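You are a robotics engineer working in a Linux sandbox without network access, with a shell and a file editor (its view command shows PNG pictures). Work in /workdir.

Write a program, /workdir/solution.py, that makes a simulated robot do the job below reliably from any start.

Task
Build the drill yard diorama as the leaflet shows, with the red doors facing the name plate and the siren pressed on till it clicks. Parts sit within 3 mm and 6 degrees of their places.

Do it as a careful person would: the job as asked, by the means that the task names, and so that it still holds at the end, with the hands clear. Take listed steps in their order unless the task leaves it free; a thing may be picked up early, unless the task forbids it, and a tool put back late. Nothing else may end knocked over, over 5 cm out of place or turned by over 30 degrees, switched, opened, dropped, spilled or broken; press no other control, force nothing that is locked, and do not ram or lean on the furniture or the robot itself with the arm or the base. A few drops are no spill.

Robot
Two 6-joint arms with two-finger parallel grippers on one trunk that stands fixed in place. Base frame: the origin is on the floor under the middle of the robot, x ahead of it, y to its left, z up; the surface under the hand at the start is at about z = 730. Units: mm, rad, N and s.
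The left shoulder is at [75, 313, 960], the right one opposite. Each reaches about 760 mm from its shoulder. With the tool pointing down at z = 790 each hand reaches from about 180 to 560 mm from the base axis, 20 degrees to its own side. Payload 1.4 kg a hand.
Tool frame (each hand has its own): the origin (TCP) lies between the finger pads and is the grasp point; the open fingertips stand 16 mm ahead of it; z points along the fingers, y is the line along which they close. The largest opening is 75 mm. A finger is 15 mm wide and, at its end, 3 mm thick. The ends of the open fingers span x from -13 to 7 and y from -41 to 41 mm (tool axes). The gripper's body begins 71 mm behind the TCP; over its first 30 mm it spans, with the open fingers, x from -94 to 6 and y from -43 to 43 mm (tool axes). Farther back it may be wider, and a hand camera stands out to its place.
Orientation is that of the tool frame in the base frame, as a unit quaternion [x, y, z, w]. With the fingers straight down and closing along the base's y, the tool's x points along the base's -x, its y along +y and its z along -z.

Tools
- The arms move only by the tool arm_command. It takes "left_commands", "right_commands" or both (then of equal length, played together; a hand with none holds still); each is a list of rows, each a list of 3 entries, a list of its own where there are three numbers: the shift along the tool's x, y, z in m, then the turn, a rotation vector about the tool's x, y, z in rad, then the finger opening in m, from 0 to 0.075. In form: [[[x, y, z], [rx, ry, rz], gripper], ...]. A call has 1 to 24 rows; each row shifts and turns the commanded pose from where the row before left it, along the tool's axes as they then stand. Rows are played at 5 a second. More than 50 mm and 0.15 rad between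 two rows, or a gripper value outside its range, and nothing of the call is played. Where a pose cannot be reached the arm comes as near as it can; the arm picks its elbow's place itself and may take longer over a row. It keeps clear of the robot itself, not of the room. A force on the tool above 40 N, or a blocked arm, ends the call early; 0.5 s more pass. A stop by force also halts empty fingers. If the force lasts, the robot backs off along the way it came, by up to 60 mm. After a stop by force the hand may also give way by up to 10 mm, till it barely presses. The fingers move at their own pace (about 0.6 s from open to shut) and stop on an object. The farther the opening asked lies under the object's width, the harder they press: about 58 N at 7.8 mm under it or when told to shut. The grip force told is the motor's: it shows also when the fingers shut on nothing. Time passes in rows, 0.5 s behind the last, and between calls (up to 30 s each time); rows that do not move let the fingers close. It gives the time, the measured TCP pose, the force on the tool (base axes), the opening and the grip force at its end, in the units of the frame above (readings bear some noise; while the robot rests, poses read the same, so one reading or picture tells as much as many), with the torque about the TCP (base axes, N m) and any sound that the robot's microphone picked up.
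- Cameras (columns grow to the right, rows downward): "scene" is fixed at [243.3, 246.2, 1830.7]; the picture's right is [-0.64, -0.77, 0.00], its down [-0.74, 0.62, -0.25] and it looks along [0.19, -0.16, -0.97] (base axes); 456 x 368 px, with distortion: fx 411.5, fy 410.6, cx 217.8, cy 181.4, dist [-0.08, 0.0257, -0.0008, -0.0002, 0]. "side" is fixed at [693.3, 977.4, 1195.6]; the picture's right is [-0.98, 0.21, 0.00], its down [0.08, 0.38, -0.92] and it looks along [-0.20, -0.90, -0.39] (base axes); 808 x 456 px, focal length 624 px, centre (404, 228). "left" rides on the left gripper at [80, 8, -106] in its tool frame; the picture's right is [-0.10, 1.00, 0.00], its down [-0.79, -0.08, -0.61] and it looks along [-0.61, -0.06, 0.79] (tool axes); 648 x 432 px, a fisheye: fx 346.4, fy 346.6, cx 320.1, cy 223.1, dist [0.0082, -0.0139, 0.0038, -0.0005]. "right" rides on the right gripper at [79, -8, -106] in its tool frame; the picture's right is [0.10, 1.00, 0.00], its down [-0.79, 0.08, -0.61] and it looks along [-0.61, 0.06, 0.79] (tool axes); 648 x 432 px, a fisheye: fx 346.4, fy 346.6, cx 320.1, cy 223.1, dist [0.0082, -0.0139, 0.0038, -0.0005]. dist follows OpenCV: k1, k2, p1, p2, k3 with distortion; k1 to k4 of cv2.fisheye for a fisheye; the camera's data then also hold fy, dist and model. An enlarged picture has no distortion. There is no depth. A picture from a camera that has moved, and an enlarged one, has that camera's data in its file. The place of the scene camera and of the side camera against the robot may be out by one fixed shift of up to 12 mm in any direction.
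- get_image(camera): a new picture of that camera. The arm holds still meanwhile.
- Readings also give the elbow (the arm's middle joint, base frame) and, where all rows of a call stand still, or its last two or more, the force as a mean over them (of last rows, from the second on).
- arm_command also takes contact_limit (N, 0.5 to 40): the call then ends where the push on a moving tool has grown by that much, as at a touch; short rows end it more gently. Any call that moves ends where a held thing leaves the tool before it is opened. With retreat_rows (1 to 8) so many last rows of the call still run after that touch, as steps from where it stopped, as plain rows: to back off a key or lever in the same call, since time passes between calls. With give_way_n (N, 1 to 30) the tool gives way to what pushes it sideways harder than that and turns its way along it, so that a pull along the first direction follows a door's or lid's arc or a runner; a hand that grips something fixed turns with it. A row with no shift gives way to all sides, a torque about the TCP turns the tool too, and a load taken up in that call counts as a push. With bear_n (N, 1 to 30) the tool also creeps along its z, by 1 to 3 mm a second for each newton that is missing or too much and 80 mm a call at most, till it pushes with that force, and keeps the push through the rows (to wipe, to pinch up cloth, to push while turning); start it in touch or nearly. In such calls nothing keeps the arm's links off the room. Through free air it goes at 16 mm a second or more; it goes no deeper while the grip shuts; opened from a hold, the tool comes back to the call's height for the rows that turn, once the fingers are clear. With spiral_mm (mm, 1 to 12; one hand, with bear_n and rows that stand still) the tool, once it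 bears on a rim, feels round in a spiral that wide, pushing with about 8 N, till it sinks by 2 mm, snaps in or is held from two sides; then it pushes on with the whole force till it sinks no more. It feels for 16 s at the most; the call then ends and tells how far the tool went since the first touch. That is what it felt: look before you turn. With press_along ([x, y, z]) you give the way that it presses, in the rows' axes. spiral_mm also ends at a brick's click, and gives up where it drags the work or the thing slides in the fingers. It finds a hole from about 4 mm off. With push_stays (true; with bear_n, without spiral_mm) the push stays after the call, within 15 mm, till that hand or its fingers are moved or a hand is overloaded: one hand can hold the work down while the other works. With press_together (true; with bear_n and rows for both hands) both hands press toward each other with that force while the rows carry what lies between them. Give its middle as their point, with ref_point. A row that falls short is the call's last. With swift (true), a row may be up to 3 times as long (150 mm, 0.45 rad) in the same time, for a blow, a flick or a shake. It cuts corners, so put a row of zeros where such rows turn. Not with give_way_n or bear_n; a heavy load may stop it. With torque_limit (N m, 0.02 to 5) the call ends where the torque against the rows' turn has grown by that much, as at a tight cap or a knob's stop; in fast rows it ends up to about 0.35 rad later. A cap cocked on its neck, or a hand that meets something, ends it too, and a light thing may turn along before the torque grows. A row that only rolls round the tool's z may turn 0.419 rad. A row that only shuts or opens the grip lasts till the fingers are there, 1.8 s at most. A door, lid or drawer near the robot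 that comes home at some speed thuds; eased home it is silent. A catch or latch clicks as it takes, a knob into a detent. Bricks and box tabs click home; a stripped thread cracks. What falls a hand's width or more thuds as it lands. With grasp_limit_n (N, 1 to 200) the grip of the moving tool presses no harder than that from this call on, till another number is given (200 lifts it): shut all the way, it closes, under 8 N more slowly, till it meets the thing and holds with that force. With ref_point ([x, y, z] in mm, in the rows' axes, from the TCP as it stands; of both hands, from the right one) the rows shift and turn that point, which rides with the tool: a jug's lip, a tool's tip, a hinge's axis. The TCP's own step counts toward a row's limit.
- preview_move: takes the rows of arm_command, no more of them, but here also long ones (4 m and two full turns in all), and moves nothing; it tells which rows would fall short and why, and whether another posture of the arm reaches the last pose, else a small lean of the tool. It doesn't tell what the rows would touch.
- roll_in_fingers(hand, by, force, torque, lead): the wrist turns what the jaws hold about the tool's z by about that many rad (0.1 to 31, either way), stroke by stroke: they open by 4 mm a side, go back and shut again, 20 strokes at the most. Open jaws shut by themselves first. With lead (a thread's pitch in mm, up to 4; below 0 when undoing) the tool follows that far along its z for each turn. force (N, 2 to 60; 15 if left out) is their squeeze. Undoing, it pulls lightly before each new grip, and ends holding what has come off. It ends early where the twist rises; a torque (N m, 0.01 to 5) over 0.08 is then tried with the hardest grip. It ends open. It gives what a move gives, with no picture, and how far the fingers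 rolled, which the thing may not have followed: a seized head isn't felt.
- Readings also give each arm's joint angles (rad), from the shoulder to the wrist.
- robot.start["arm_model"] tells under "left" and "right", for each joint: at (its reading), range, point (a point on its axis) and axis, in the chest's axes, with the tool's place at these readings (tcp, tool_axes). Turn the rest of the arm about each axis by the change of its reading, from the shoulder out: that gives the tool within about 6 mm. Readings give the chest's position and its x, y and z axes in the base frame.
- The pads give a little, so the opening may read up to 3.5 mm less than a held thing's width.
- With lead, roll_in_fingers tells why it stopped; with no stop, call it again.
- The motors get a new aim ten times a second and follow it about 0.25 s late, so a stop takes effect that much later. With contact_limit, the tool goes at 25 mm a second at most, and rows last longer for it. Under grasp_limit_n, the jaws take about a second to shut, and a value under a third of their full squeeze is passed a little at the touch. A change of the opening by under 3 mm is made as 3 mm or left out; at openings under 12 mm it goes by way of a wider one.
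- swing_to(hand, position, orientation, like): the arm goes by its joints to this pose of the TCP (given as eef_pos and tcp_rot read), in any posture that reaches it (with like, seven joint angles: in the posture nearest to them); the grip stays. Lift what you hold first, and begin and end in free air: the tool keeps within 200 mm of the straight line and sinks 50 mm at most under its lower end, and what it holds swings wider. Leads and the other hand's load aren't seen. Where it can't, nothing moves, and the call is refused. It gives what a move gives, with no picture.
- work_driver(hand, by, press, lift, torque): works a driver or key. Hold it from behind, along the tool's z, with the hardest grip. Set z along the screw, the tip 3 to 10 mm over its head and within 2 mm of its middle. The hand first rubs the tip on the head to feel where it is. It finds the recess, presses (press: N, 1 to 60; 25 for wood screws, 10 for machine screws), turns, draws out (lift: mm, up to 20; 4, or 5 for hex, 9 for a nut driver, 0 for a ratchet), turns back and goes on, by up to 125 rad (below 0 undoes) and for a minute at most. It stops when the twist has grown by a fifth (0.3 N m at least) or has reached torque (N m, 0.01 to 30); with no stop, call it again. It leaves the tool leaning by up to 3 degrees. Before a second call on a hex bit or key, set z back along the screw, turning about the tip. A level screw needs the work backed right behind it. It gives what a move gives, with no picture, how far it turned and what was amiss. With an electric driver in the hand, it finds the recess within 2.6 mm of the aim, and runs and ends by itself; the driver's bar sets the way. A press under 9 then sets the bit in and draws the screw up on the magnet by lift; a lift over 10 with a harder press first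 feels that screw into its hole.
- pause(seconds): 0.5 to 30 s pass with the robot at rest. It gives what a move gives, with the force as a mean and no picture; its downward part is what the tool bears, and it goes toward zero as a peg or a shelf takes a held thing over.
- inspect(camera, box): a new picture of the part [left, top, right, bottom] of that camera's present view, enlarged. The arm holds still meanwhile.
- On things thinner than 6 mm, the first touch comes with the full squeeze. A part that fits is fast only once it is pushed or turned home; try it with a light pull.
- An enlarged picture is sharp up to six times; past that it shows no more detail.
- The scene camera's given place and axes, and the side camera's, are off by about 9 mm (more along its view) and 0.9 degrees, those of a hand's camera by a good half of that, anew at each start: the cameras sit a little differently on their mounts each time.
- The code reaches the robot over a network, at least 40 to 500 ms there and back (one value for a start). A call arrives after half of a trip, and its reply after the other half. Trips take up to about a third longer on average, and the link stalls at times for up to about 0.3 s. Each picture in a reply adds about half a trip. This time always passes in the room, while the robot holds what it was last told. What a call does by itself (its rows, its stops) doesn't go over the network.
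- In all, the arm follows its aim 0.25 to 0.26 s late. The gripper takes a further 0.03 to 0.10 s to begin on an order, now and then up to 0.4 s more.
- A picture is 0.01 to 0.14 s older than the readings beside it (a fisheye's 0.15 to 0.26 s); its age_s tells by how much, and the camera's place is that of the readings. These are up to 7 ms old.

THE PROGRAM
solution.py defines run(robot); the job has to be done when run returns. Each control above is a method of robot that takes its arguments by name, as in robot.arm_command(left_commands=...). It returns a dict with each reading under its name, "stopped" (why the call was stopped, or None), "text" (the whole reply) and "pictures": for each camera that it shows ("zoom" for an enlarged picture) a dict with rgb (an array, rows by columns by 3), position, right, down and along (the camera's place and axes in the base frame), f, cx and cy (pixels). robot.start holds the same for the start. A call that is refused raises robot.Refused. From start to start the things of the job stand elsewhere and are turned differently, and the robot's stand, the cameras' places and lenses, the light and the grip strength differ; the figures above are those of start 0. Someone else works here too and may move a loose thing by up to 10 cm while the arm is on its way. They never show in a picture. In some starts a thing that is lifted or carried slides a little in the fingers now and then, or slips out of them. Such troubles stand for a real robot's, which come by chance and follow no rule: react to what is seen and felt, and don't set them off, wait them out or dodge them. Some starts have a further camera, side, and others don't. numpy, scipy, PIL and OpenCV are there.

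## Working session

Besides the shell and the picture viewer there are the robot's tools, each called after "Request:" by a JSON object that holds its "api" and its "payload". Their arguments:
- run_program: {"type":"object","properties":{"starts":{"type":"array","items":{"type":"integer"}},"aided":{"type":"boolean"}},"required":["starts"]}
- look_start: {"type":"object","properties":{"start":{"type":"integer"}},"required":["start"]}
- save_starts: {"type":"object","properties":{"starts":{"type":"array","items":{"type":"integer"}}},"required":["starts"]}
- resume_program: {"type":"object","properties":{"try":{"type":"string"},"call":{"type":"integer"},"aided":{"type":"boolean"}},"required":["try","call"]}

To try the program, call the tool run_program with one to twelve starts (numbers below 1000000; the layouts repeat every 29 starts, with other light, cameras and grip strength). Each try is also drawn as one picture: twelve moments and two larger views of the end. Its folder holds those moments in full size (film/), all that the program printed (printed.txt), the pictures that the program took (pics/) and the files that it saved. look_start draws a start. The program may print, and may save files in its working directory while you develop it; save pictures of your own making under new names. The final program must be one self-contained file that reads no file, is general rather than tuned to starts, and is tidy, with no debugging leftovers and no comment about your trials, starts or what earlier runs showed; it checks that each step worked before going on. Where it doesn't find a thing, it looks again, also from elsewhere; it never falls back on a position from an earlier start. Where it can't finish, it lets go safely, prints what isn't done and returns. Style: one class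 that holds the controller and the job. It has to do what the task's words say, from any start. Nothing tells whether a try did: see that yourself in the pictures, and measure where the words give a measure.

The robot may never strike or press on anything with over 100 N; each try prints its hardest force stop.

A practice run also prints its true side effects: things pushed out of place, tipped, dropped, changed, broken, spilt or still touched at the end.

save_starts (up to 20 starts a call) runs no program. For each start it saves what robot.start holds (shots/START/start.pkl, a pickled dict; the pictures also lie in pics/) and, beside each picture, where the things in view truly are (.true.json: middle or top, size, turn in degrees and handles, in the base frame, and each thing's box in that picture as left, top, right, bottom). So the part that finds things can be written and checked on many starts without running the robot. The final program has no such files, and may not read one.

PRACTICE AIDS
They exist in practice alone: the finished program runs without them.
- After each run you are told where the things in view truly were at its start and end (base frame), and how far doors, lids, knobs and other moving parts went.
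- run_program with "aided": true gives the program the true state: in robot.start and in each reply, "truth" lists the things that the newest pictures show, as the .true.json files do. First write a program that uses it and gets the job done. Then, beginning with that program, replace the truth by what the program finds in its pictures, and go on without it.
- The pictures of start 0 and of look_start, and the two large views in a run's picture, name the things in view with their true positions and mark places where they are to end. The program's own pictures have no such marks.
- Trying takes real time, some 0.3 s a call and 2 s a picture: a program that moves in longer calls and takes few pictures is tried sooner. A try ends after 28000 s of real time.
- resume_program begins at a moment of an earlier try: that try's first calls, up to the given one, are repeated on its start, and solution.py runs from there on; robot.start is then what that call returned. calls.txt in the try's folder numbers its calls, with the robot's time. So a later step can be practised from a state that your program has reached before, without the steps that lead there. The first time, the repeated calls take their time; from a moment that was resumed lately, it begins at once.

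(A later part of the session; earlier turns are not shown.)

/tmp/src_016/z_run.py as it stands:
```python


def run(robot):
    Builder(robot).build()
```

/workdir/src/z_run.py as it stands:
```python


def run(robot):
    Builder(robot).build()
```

View /tmp/s.png

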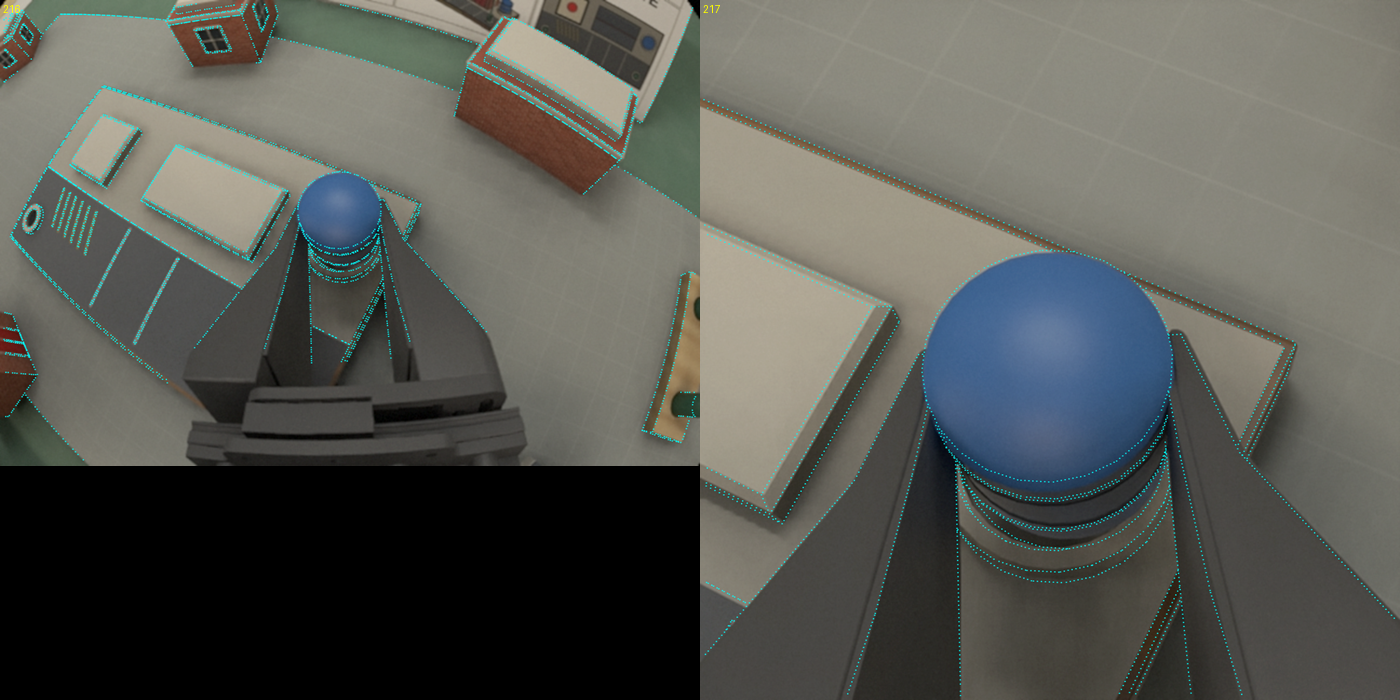

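View /workdir/runs/020_start1/film.png

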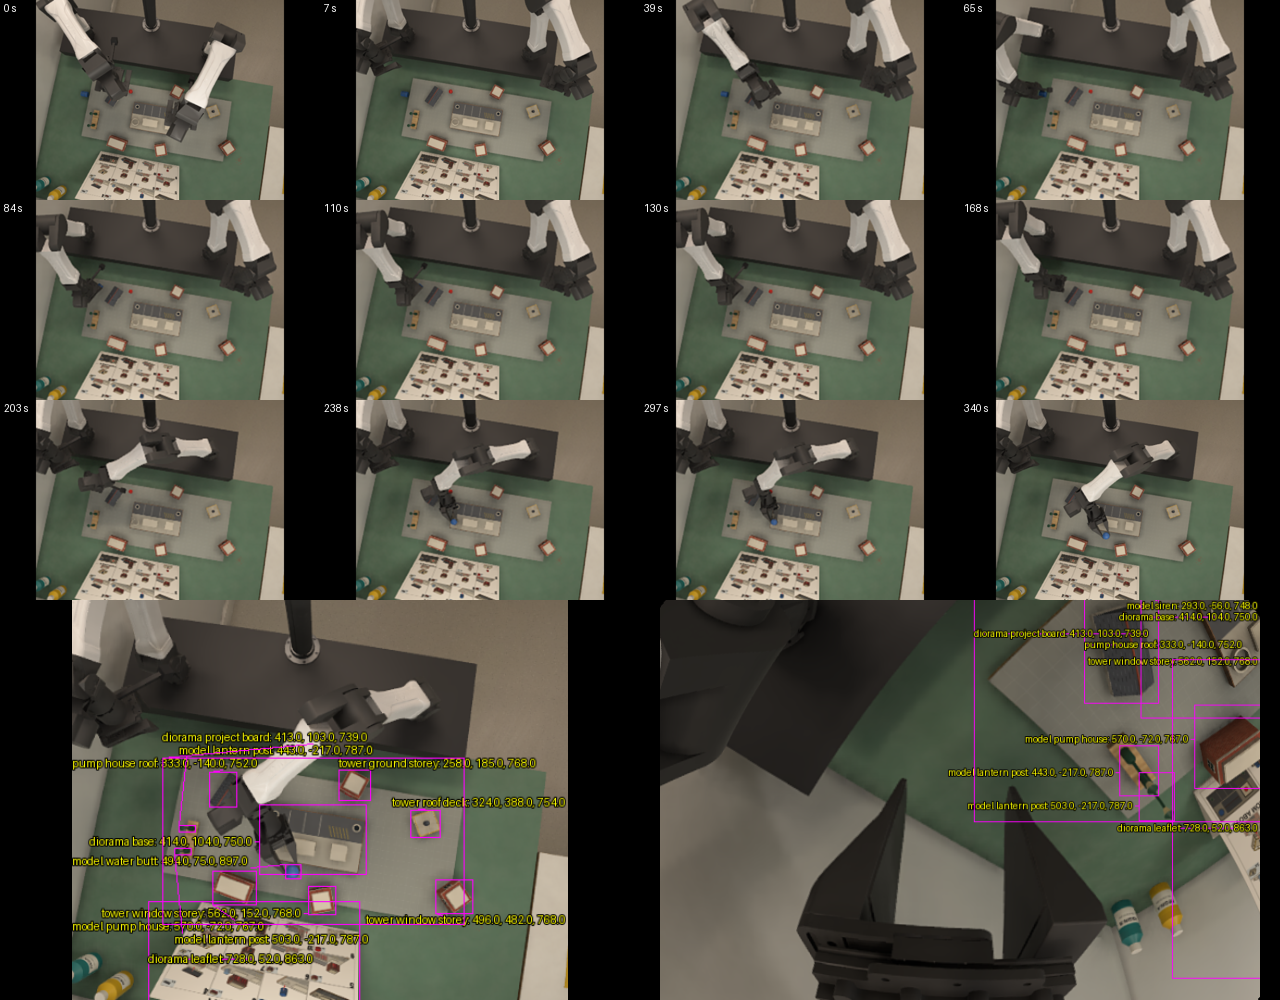

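```bash
cd /workdir && awk '$1>=147 && $1<=185' runs/020_start21/trace.txt | cut -c1-250 | head -48; cd dev; python3 show.py 020_start21 159 169 cols=2 w=800
```

```text
147   257    see left base 0.59/254 1.4mm 0.2d; ground 0.59/225 1.1mm 0.4d
147   257    misfit [0.3 0.1 2.1] 1.0d
147   257  SEATED ground storey
147   257  pick window storey window storey
147   257   plan_pick window storey window storey 
147   257     -> right at [643.3 -16.3 728.3] pinch [ 0.  0. 38.] tilt 57 askew
151   268   see right base 0.51/216 4.0mm 0.3d; window 0.48/229 1.2mm 1.0d
153   272   see right base 0.44/149 3.0mm 0.4d; board 0.27/142 1.5mm 0.6d; window 0.48/233 0.5mm 1.7d
153   272     miss [-1.5  3.4 -4.2] [-1.6  0.7  1. ] 3.7 step [ 13   0   0  10 -32  12]
154   274     miss [-0.9  1.1 -2.1] [-0.2  1.2  1.1] 1.7 step [ 0  5  0 -5  9  0]
155   275     miss [-3.3  0.8 -0.6] [-0.4  1.8  1. ] 3.0 step [ 0  0  0 12 11  0]
156   277     miss [-1.1  0.2 -5.4] [-0.6  1.   0.6] 2.4 step [ 0 10  0 -5  3  0]
157   279   grip 0 -> 61.7
159   280   lose roof
159   280   see right base 0.52/156 7.8mm 1.5d; NO board 0.03/236 0.8mm 0.2d; NO roof 0.02/178 0.0mm 0.0d; ground 0.33/126 4.7mm 0.9d; window 0.46/228 2.9mm 0.3d
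159   280     load 0.39 [12.   3.8 20.2] axis [-87 -14 -47] anchor [12.   0.  20.5]
159   280  set_down right
161   288   release right board
163   290    grip 75 -> 75.0
165   292    see right base 0.57/169 1.7mm 0.2d; window 0.55/239 4.7mm 9.6d; NO roof d 0.21/189 0.2mm 0.0d
165   292  seek roof
169   305   lose pump house
169   305   found ('roof', [487, 25, 807], 1.0)
169   305   see left base 0.52/243 2.1mm 0.2d; NO pump h 0.00/254 0.0mm 0.0d; NO window 0.50/34 0.4mm 0.1d
169   305  seek pump house
171   309   see left base 0.49/246 2.0mm 0.2d; NO window 0.61/17 0.2mm 0.0d
171   309   overview
180   315    see scene base 0.43/242 0.0mm 0.0d; board 0.47/248 0.2mm 0.0d
182   324   see right base 0.50/173 1.4mm 0.4d; NO roof 0.57/13 0.1mm 0.0d
185   332   see right base 0.54/167 1.3mm 0.2d; NO water  0.14/34 0.2mm 0.0d
```

View /tmp/s.png

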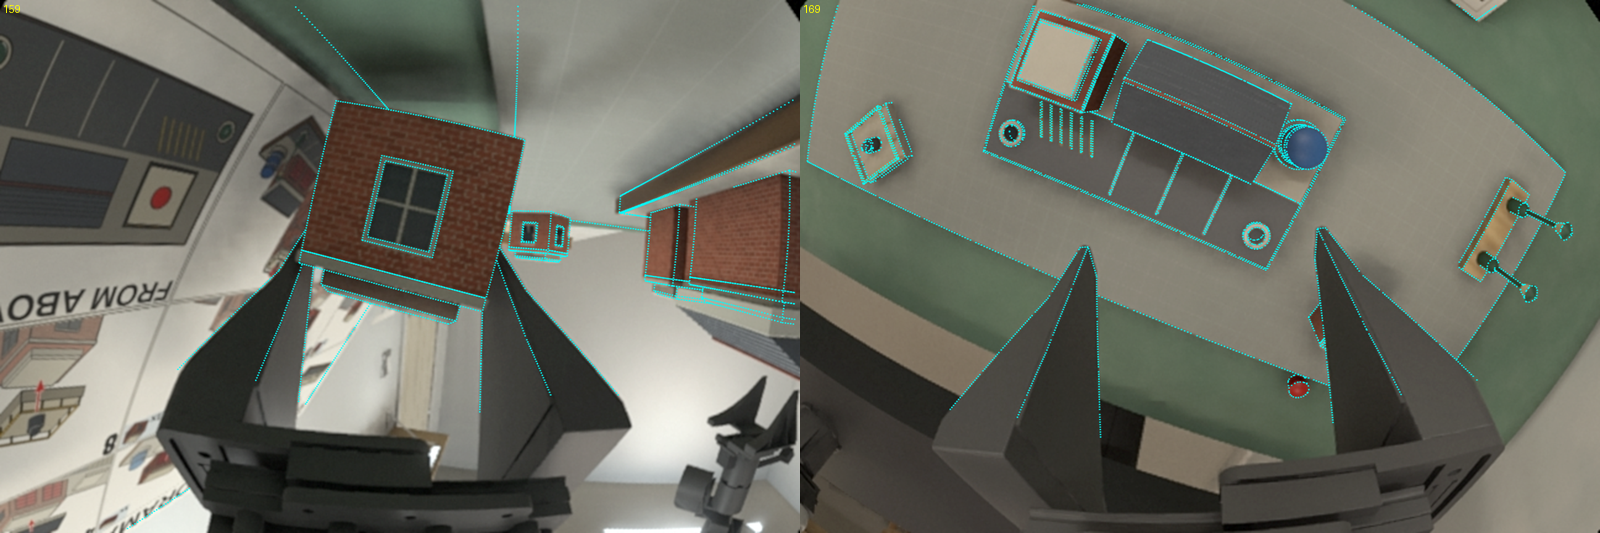

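```bash
cd /workdir; ls; wc -l src/*.py; cat dev/opt.py; cat build.sh
```

```text
__pycache__
build.sh
dev
pics
runs
shots
solution.py
src
start0
    95 src/a_geom.py
    55 src/b_shapes.py
   184 src/b_things.py
   313 src/c_vision.py
   175 src/d_arm.py
   119 src/e_belief.py
   192 src/f_motion.py
   336 src/g_look.py
   146 src/h_plan.py
   215 src/i_hands.py
    98 src/j_job.py
     4 src/z_run.py
  1932 total
sim=1100; real=5400; most=8; upto=99
#!/bin/bash
cd /workdir; cat src/[a-y]_*.py ${1:-src/z_run.py} > solution.py; python3 -m py_compile solution.py; wc -l solution.py
```

```bash
cd /workdir; cat src/a_geom.py src/b_things.py
```

```text
import functools
import itertools
from types import SimpleNamespace as Bag

import cv2
import numpy as np
from scipy.linalg import block_diag
from scipy.spatial import ConvexHull
from scipy.spatial.transform import Rotation

# ---------------------------------------------------------------- poses

X, Y, Z = np.eye(3)
DEG = np.pi / 180


def turn(vector):
    return cv2.Rodrigues(np.asarray(vector, float))[0]


def turn_of(R):
    return Rotation.from_matrix(R[:3, :3]).as_rotvec()


def pose(R=np.eye(3), p=(0, 0, 0)):
    T = np.eye(4)
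    T[:3, :3], T[:3, 3] = R, p
    return T


def shift(*p):
    return pose(p=np.ravel(p))


def skew(v):
    return np.cross(np.eye(3), v)


def spin(axis, angles):
    """The pose, or the stack of poses, turned about a unit axis."""
    angles, K = np.asarray(angles, float)[..., None, None], np.pad(skew(axis), (0, 1))
    return np.eye(4) + np.sin(angles) * K + (1 - np.cos(angles)) * (K @ K)


def inv(T):
    """The inverse of one pose or of a stack of poses."""
    out = np.zeros_like(T)
    out[..., :3, :3] = np.swapaxes(T[..., :3, :3], -1, -2)
    out[..., :3, 3:] = -out[..., :3, :3] @ T[..., :3, 3:]
    out[..., 3, 3] = 1
    return out


def at(T, points):
    """Points carried by one pose or by a stack of poses."""
    points = np.asarray(points, float)
    if points.ndim == 1:
        return T[..., :3, :3] @ points + T[..., :3, 3]
    return points @ np.swapaxes(T[..., :3, :3], -1, -2) + T[..., None, :3, 3]


def about(pivot, twist):
    """The motion that turns by twist[3:] about a point and shifts it by twist[:3]."""
    R = turn(twist[3:])
    return pose(R, pivot - R @ pivot + twist[:3])


def twist_between(A, B):
    """Shift and turn, in the outer frame's axes, that take pose A to pose B."""
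    return np.r_[B[:3, 3] - A[:3, 3], turn_of(B[:3, :3] @ A[:3, :3].T)]


def close(A, B, mm, degrees):
    twist = twist_between(A, B)
    return norm(twist[:3]) < mm and norm(twist[3:]) < degrees * DEG


def blend(A, B, share):
    return about(A[:3, 3], twist_between(A, B) * share) @ A


def norm(v):
    return np.linalg.norm(v, axis=-1)


def unit(v):
    return v / (norm(v)[..., None] + 1e-12)


def spread(mm, degrees, R=np.eye(3)):
    """The covariance of a twist, from its deviations along and about the axes R."""
    axes = np.kron(np.eye(2), R)
    return axes @ np.diag(np.r_[np.ones(3) * mm, np.ones(3) * degrees * DEG] ** 2) @ axes.T


# ---------------------------------------------------------------- the kit (mm)
# Each thing's origin is the middle of its underside; doors and name plate face its -y.

TABLE_Z, BOARD_HEIGHT, BASE_HEIGHT, PLUG_HEIGHT = 730, 9, 14, 8
TOWER_SITE, HOUSE_SITE, BUTT_SITE = (-72, 24), (28, 26), (104, 34)
POST_SITES, HOLDER_SITES = ((-108, -46), (108, -46)), ((320, 30), (320, 90))
PINCH = np.array([0.5, 0, 13])  # the spot between the fingertips, in the tool's frame
GAZE = unit(PINCH - (80, 0, -106))  # the way from the hand's camera to that spot
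DOWN = pose(np.diag([-1.0, 1, -1]))
FINGER = ((16, -6, 0, 2.8), (-9, -29, 0.8, 7.2), (-30, -48, 2, 16), (-50, -80, 4.3, 24.4), (-60, -90, 4.3, 24.4))
FINGER_FRONT = 6.5  # with FINGER's z, x of the back edge, inner and outer face


def plug(z, x, y, centre=(0, 0)):
    return loft([(z, x, y), (z + PLUG_HEIGHT - 2, x, y), (z + PLUG_HEIGHT, x - 2, y - 2)], CREAM, centre)


def recess(x, y):
    return loft([(0, x, y), (PLUG_HEIGHT, x, y)], BRICK, hole=True)


def walls(x, y, z):
    return [loft([(0, x, y), (z - 4, x, y)], BRICK), loft([(z - 4, x, y), (z, x, y)], BAND),
            loft([(z - 1, x - 0.7, y - 0.7), (z + 0.05, x - 0.7, y - 0.7)], TILE),
            plug(z, x - 6.3, y - 6.3), recess(x - 5.8, y - 5.8)]


def framed(face, depth, xs, zs, colour):
    """A window or door leaf in its frame, on the wall that lies so many quarter turns from the front."""
    def sheet(rim, proud, paint):
        corners = itertools.product((xs[0] + rim, xs[1] - rim), (1 - depth, -depth - proud),
                                    (zs[0] and zs[0] + rim, zs[1] - rim))
        return solid(at(spin(Z, face * np.pi / 2), list(corners)), paint)
    return [sheet(0, 0.05, CREAM), sheet(1.3, 0.1, colour)]


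def doors(depth, middle, half, height):
    return [piece for xs in ((-half, 0.7), (-0.7, half))
            for piece in framed(0, depth, np.add(xs, middle), (0, height), DOOR)]


def base_pieces():
    z = BASE_HEIGHT
    pieces = [loft([(0, 130, 70), (z - 0.1, 130, 70)], WOOD), box((-42, 42), (-70.2, -69), (1.5, 11), BRASS),
              box((-128.7, 128.7), (-7.4, 68.7), (z - 1, z), PAVING),
              box((-128.7, 128.7), (-68.7, -7.4), (z - 1, z), ROAD),
              plug(z, 21.7, 21.7, TOWER_SITE), plug(z, 39.7, 19.7, HOUSE_SITE),
              lathe([(z, 19), (z + 8, 19)], CREAM, BUTT_SITE),
              lathe([(z + 0.01, 15.7), (z + 8, 15.7)], PAVING, BUTT_SITE, hole=True)]
    for site in POST_SITES:
        pieces += [lathe([(z, 10.9), (z + 3, 10.9)], CREAM, site), lathe([(5, 7.4), (z + 3, 7.4)], PANE, site, hole=True)]
    pieces += [box((x - 0.7, x + 0.7), (-63.5, -10.8), (z - 1, z + 0.05), WHITE) for x in (-13, 28.1, 69.2)]
    pieces += [solid([(x + dx + side, y, h) for dx, y in ((0, -13.5), (10, -40.3))
                      for side in (-0.7, 0.7) for h in (z - 1, z + 0.05)], YELLOW)
               for x in -92.8 + 9.1 * np.arange(6)]
    return pieces


@functools.cache
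def fingers(opening):
    """A gripper's two fingers and its body, in the tool's frame."""
    pieces = [solid([(x, side * (opening / 2 + y), z) for z, back, *faces in pair
                     for x in (back, FINGER_FRONT) for y in faces], CARBON)
              for side in (-1, 1) for pair in zip(FINGER, FINGER[1:])]
    form = shape(pieces + [box((-90, FINGER_FRONT), (-43, 43), (-90, -55), CARBON)])
    level = form.edges[:, :2, 2]
    form.edges, form.sharp, form.hollow = (
        values[(level.max(1) > -50) & ((level[:, 0] != level[:, 1]) | (level[:, 0] == FINGER[0][0]))]
        for values in (form.edges, form.sharp, form.hollow))
    return form


def kind(name, pieces, blocks=None, turns=1, key=None, rests=(), width=None, spots=(), sides=(0,), slants=(0, 0)):
    """A sort of thing.

    blocks are boxes (two corners each) that enclose it, turns is its symmetry about z and key the colour
    that gives it away. rests are its ways to lie other than upright, as an axis and degrees. The fingers
    take it across its width at the spots (x, z), from the sides (degrees about z), and at need askew by up
    to the slants (degrees about z and x).
    """
    form = shape(pieces)
    blocks = np.array(blocks or [(form.low, form.high)], float)
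    corners = np.vstack([piece.points for piece in pieces])
    rests = [spin(axis, degrees * DEG) for axis, degrees in ((Z, 0), *rests)]
    rests = [shift(0, 0, -at(rest, corners)[:, 2].min()) @ rest for rest in rests]
    counts = np.ceil((blocks[:, 1] - blocks[:, 0]) / 20).astype(int) + 1
    skin = [point for (low, high), count in zip(blocks, counts) if width
            for point in itertools.product(*map(np.linspace, low, high, count))]
    return Bag(name=name, form=form, blocks=blocks, middle=(form.low + form.high) / 2, corners=corners,
               radius=norm(form.high - form.low) / 2, skin=np.array(skin), key=key, rests=rests,
               turns=spin(Z, np.arange(turns) * 2 * np.pi / turns), round=turns == ROUND,
               width=width, spots=spots, sides=sides, slants=slants, grasps=None)


def storey(name, trim, turns):
    return kind(name, walls(28, 28, 50) + trim, [((-28, -28, 0), (28, 28, 50)), ((-22, -22, 50), (22, 22, 58))],
                turns, BRICK, [(X, 90), (X, 180)] + [(X, -90), (Y, 90), (Y, -90)] * (turns == 1), 56,
                [(0, 26), (0, 38)], range(0, 360 // turns, 90), (26, 18))


ROUND = 24
STOREY = storey("storey", [], 4)
GROUND = storey("ground storey", doors(28, 0, 12.5, 39.3), 1)
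WINDOW = storey("window storey", [p for k in range(4) for p in framed(k, 28, (-10.4, 10.4), (13.7, 38.7), PANE)], 4)
HOUSE_TRIM = [p for k in (1, 3) for p in framed(k, 46, (-9.4, 9.4), (16, 35.2), PANE)]
HOUSE_TRAITS = dict(blocks=[((-46, -26, 0), (46, 26, 48)), ((-40, -20, 48), (40, 20, 56))], key=BRICK, width=52,
                    rests=[(X, 90), (X, -90), (Y, 90), (Y, -90), (X, 180)],
                    spots=[(x, z) for x in (-36, -18, 0, 18, 36) for z in (24, 36)], slants=(26, 18))
SHELL = kind("pump house", walls(46, 26, 48) + HOUSE_TRIM, turns=2, **HOUSE_TRAITS)
HOUSE = kind("pump house", walls(46, 26, 48) + HOUSE_TRIM + doors(26, -21, 16, 37) + doors(26, 21, 16, 37),
             sides=(0, 180), **HOUSE_TRAITS)
ROOF = kind("roof", [loft([(0, 49, 29), (9.6, 49, 29)], STONE), loft([(9.6, 49, 29), (25.8, 49, 0.2)], SLATE),
                     loft([(24.5, 49, 1.3), (26.6, 49, 1.3)], TILE), recess(40.2, 20.2)],
            [((-49, -29, 0), (49, 29, 10)), ((-49, -22, 10), (49, 22, 18)), ((-49, -9, 18), (49, 9, 27))],
            2, SLATE, [(X, 150), (Y, 90)], 58, [(x, z) for x in (-32, -16, 0, 16, 32) for z in (5, 6.5, 8)],
            slants=(26, 0))
DECK = kind("roof deck", [loft([(0, 29, 29), (12, 29, 29)], STONE), recess(22.2, 22.2),
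                          lathe([(12, 6.9), (24.7, 6.9)], IRON), lathe([(24.7, 4.6), (30, 4.6), (31, 3.4)], IRON)]
            + [box(*[(-28, 28), (y - 0.9, y + 0.9)][::order], (20.8, 22.6), YELLOW)
               for order in (1, -1) for y in (-27.3, 27.3)],
            [((-29, -29, 0), (29, 29, 23)), ((-5, -5, 23), (5, 5, 31))],
            4, STONE, [(X, 90), (X, 163)], 58, [(x, z) for x in (-14, 0, 14) for z in (5.5, 7, 9)],
            slants=(26, 0))
SIREN = kind("siren", [lathe([(0, 9.5), (13.4, 9.5)], SCARLET), lathe([(13.4, 10.4), (16.4, 5.8), (17.8, 1)], RED),
                       lathe([(0, 4.8), (7.5, 4.8)], DOOR, hole=True)],
             turns=ROUND, key=RED, rests=[(X, 85), (X, 153)], width=20,
             spots=[(0, 5.5), (0, 7), (0, 9), (0, 11), (-3, 10), (3, 10)])
SLOTTED_SIREN = shape(SIREN.form.pieces + [solid(at(T, list(itertools.product((8.5, 9.6), (-0.6, 0.6), (4.2, 11.1)))), PANE)
                                           for T in SIREN.turns[::2]])
BUTT = kind("water butt", [lathe([(0, 13.3), (1.7, 15), (34.4, 15), (36.6, 9.5), (38, 1)], BLUE)]
            + [lathe([(z - 0.6, 15.3), (z + 0.6, 15.3)], IRON) for z in (13.5, 27.9)],
            turns=ROUND, key=BLUE, rests=[(X, 90)], width=30, spots=[(0, 19), (0, 25)])
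POST = kind("lantern post", [lathe([(0, 7), (29, 7), (35.2, 2.2)], GREEN, sides=16),
                             lathe([(30, 2.2), (79.1, 2.2)], GREEN, sides=16),
                             lathe([(79.1, 3.7), (90, 6.7)], GLASS, sides=16),
                             lathe([(90, 7.5), (96.3, 1.5), (97, 1)], GREEN, sides=16)],
            turns=ROUND, key=GREEN, rests=[(X, 90)], width=14, spots=[(0, 21), (0, 24), (-2.7, 21), (2.7, 21)])
BASE = kind("base", base_pieces(), [((-130, -70, 0), (130, 70, 14.5)), ((-94, 2, 14), (123, 53, 22))])
BOARD = kind("board", [loft([(0, 380, 160), (BOARD_HEIGHT, 380, 160)], PINE, top=GREY),
                       loft([(BOARD_HEIGHT, 15, 50), (BOARD_HEIGHT + 10, 15, 50)], PINE, (320, 60))],
             [((-380, -160, -20), (380, 160, BOARD_HEIGHT)), ((305, 10, 0), (335, 110, BOARD_HEIGHT + 10))])
TABLE = kind("table", [box((-700, 545), (-260, 560), (-20, 0), CLOTH)],
             [((-700, -300, -100), (600, 600, 0)), ((545, -700, 0), (800, 600, 900))])
LEAFLET = kind("leaflet", [box((-210, 210), (0, 307), (-2, 0), PAPER)])
LEAFLET_SITE = shift(0, 233, 0) @ spin(X, 60 * DEG)  # about where it leans, in the board's frame
TRUNK = kind("trunk", [box((-100, 135), (-390, 390), (800, 905), CARBON)])
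GUARD = kind("zone that the arms' controller shuns", [box((-100, 166), (-430, 430), (760, 885), CARBON)])
PARKED_HAND = kind("parked hand", [box((-120, 110), (-70, 70), (-280, 16), CARBON)])

# The leaflet's steps: the part, the step that it stands on (or the base), its place there,
# how deep it goes in, and from how far aside it is still guided in.
STEPS = ((BUTT, None, (*BUTT_SITE, BASE_HEIGHT), 8, 2.4),
         (HOUSE, None, (*HOUSE_SITE, BASE_HEIGHT), 8, 2.2),
         (ROOF, 1, (0, 0, 48), 8, 2.2),
         (GROUND, None, (*TOWER_SITE, BASE_HEIGHT), 8, 2.2),
         (WINDOW, 3, (0, 0, 50), 8, 2.2),
         (WINDOW, 4, (0, 0, 50), 8, 2.2),
         (DECK, 5, (0, 0, 50), 8, 2.2),
         (SIREN, 6, (0, 0, 23.5), 7.5, 1.4),
         (POST, None, (*POST_SITES[0], 5), 12, 1.4),
         (POST, None, (*POST_SITES[1], 5), 12, 1.4))


def alike(sort, T, near):
    """Of the poses in which a part looks as it does at T, the one turned most like the pose near."""
    M, pitch = inv(T) @ near, 2 * np.pi / len(sort.turns)
    yaw = np.arctan2(M[1, 0] - M[0, 1], M[0, 0] + M[1, 1])
    return T @ spin(Z, yaw if sort.round else round(yaw / pitch) * pitch)


def misfit(sort, T, seat):
    """How far a part lies beside a seat and above it (mm), and how far it is turned from it (degrees)."""
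    twist = twist_between(alike(sort, seat, T), T)
    return norm(twist[:2]), twist[2], norm(twist[3:]) / DEG


def sits(sort, T, seat):
    """Whether a part is in a seat. Less is known of a round part's tilt, and the siren may stand loosely on its pin."""
    aside, above, askew = misfit(sort, T, seat)
    if sort is SIREN:
        return aside < 4 and -5 < above < 6 and askew < 20
    return aside < 2.6 and abs(above) < 4 and askew < (8 if sort.round else 4.5)
```

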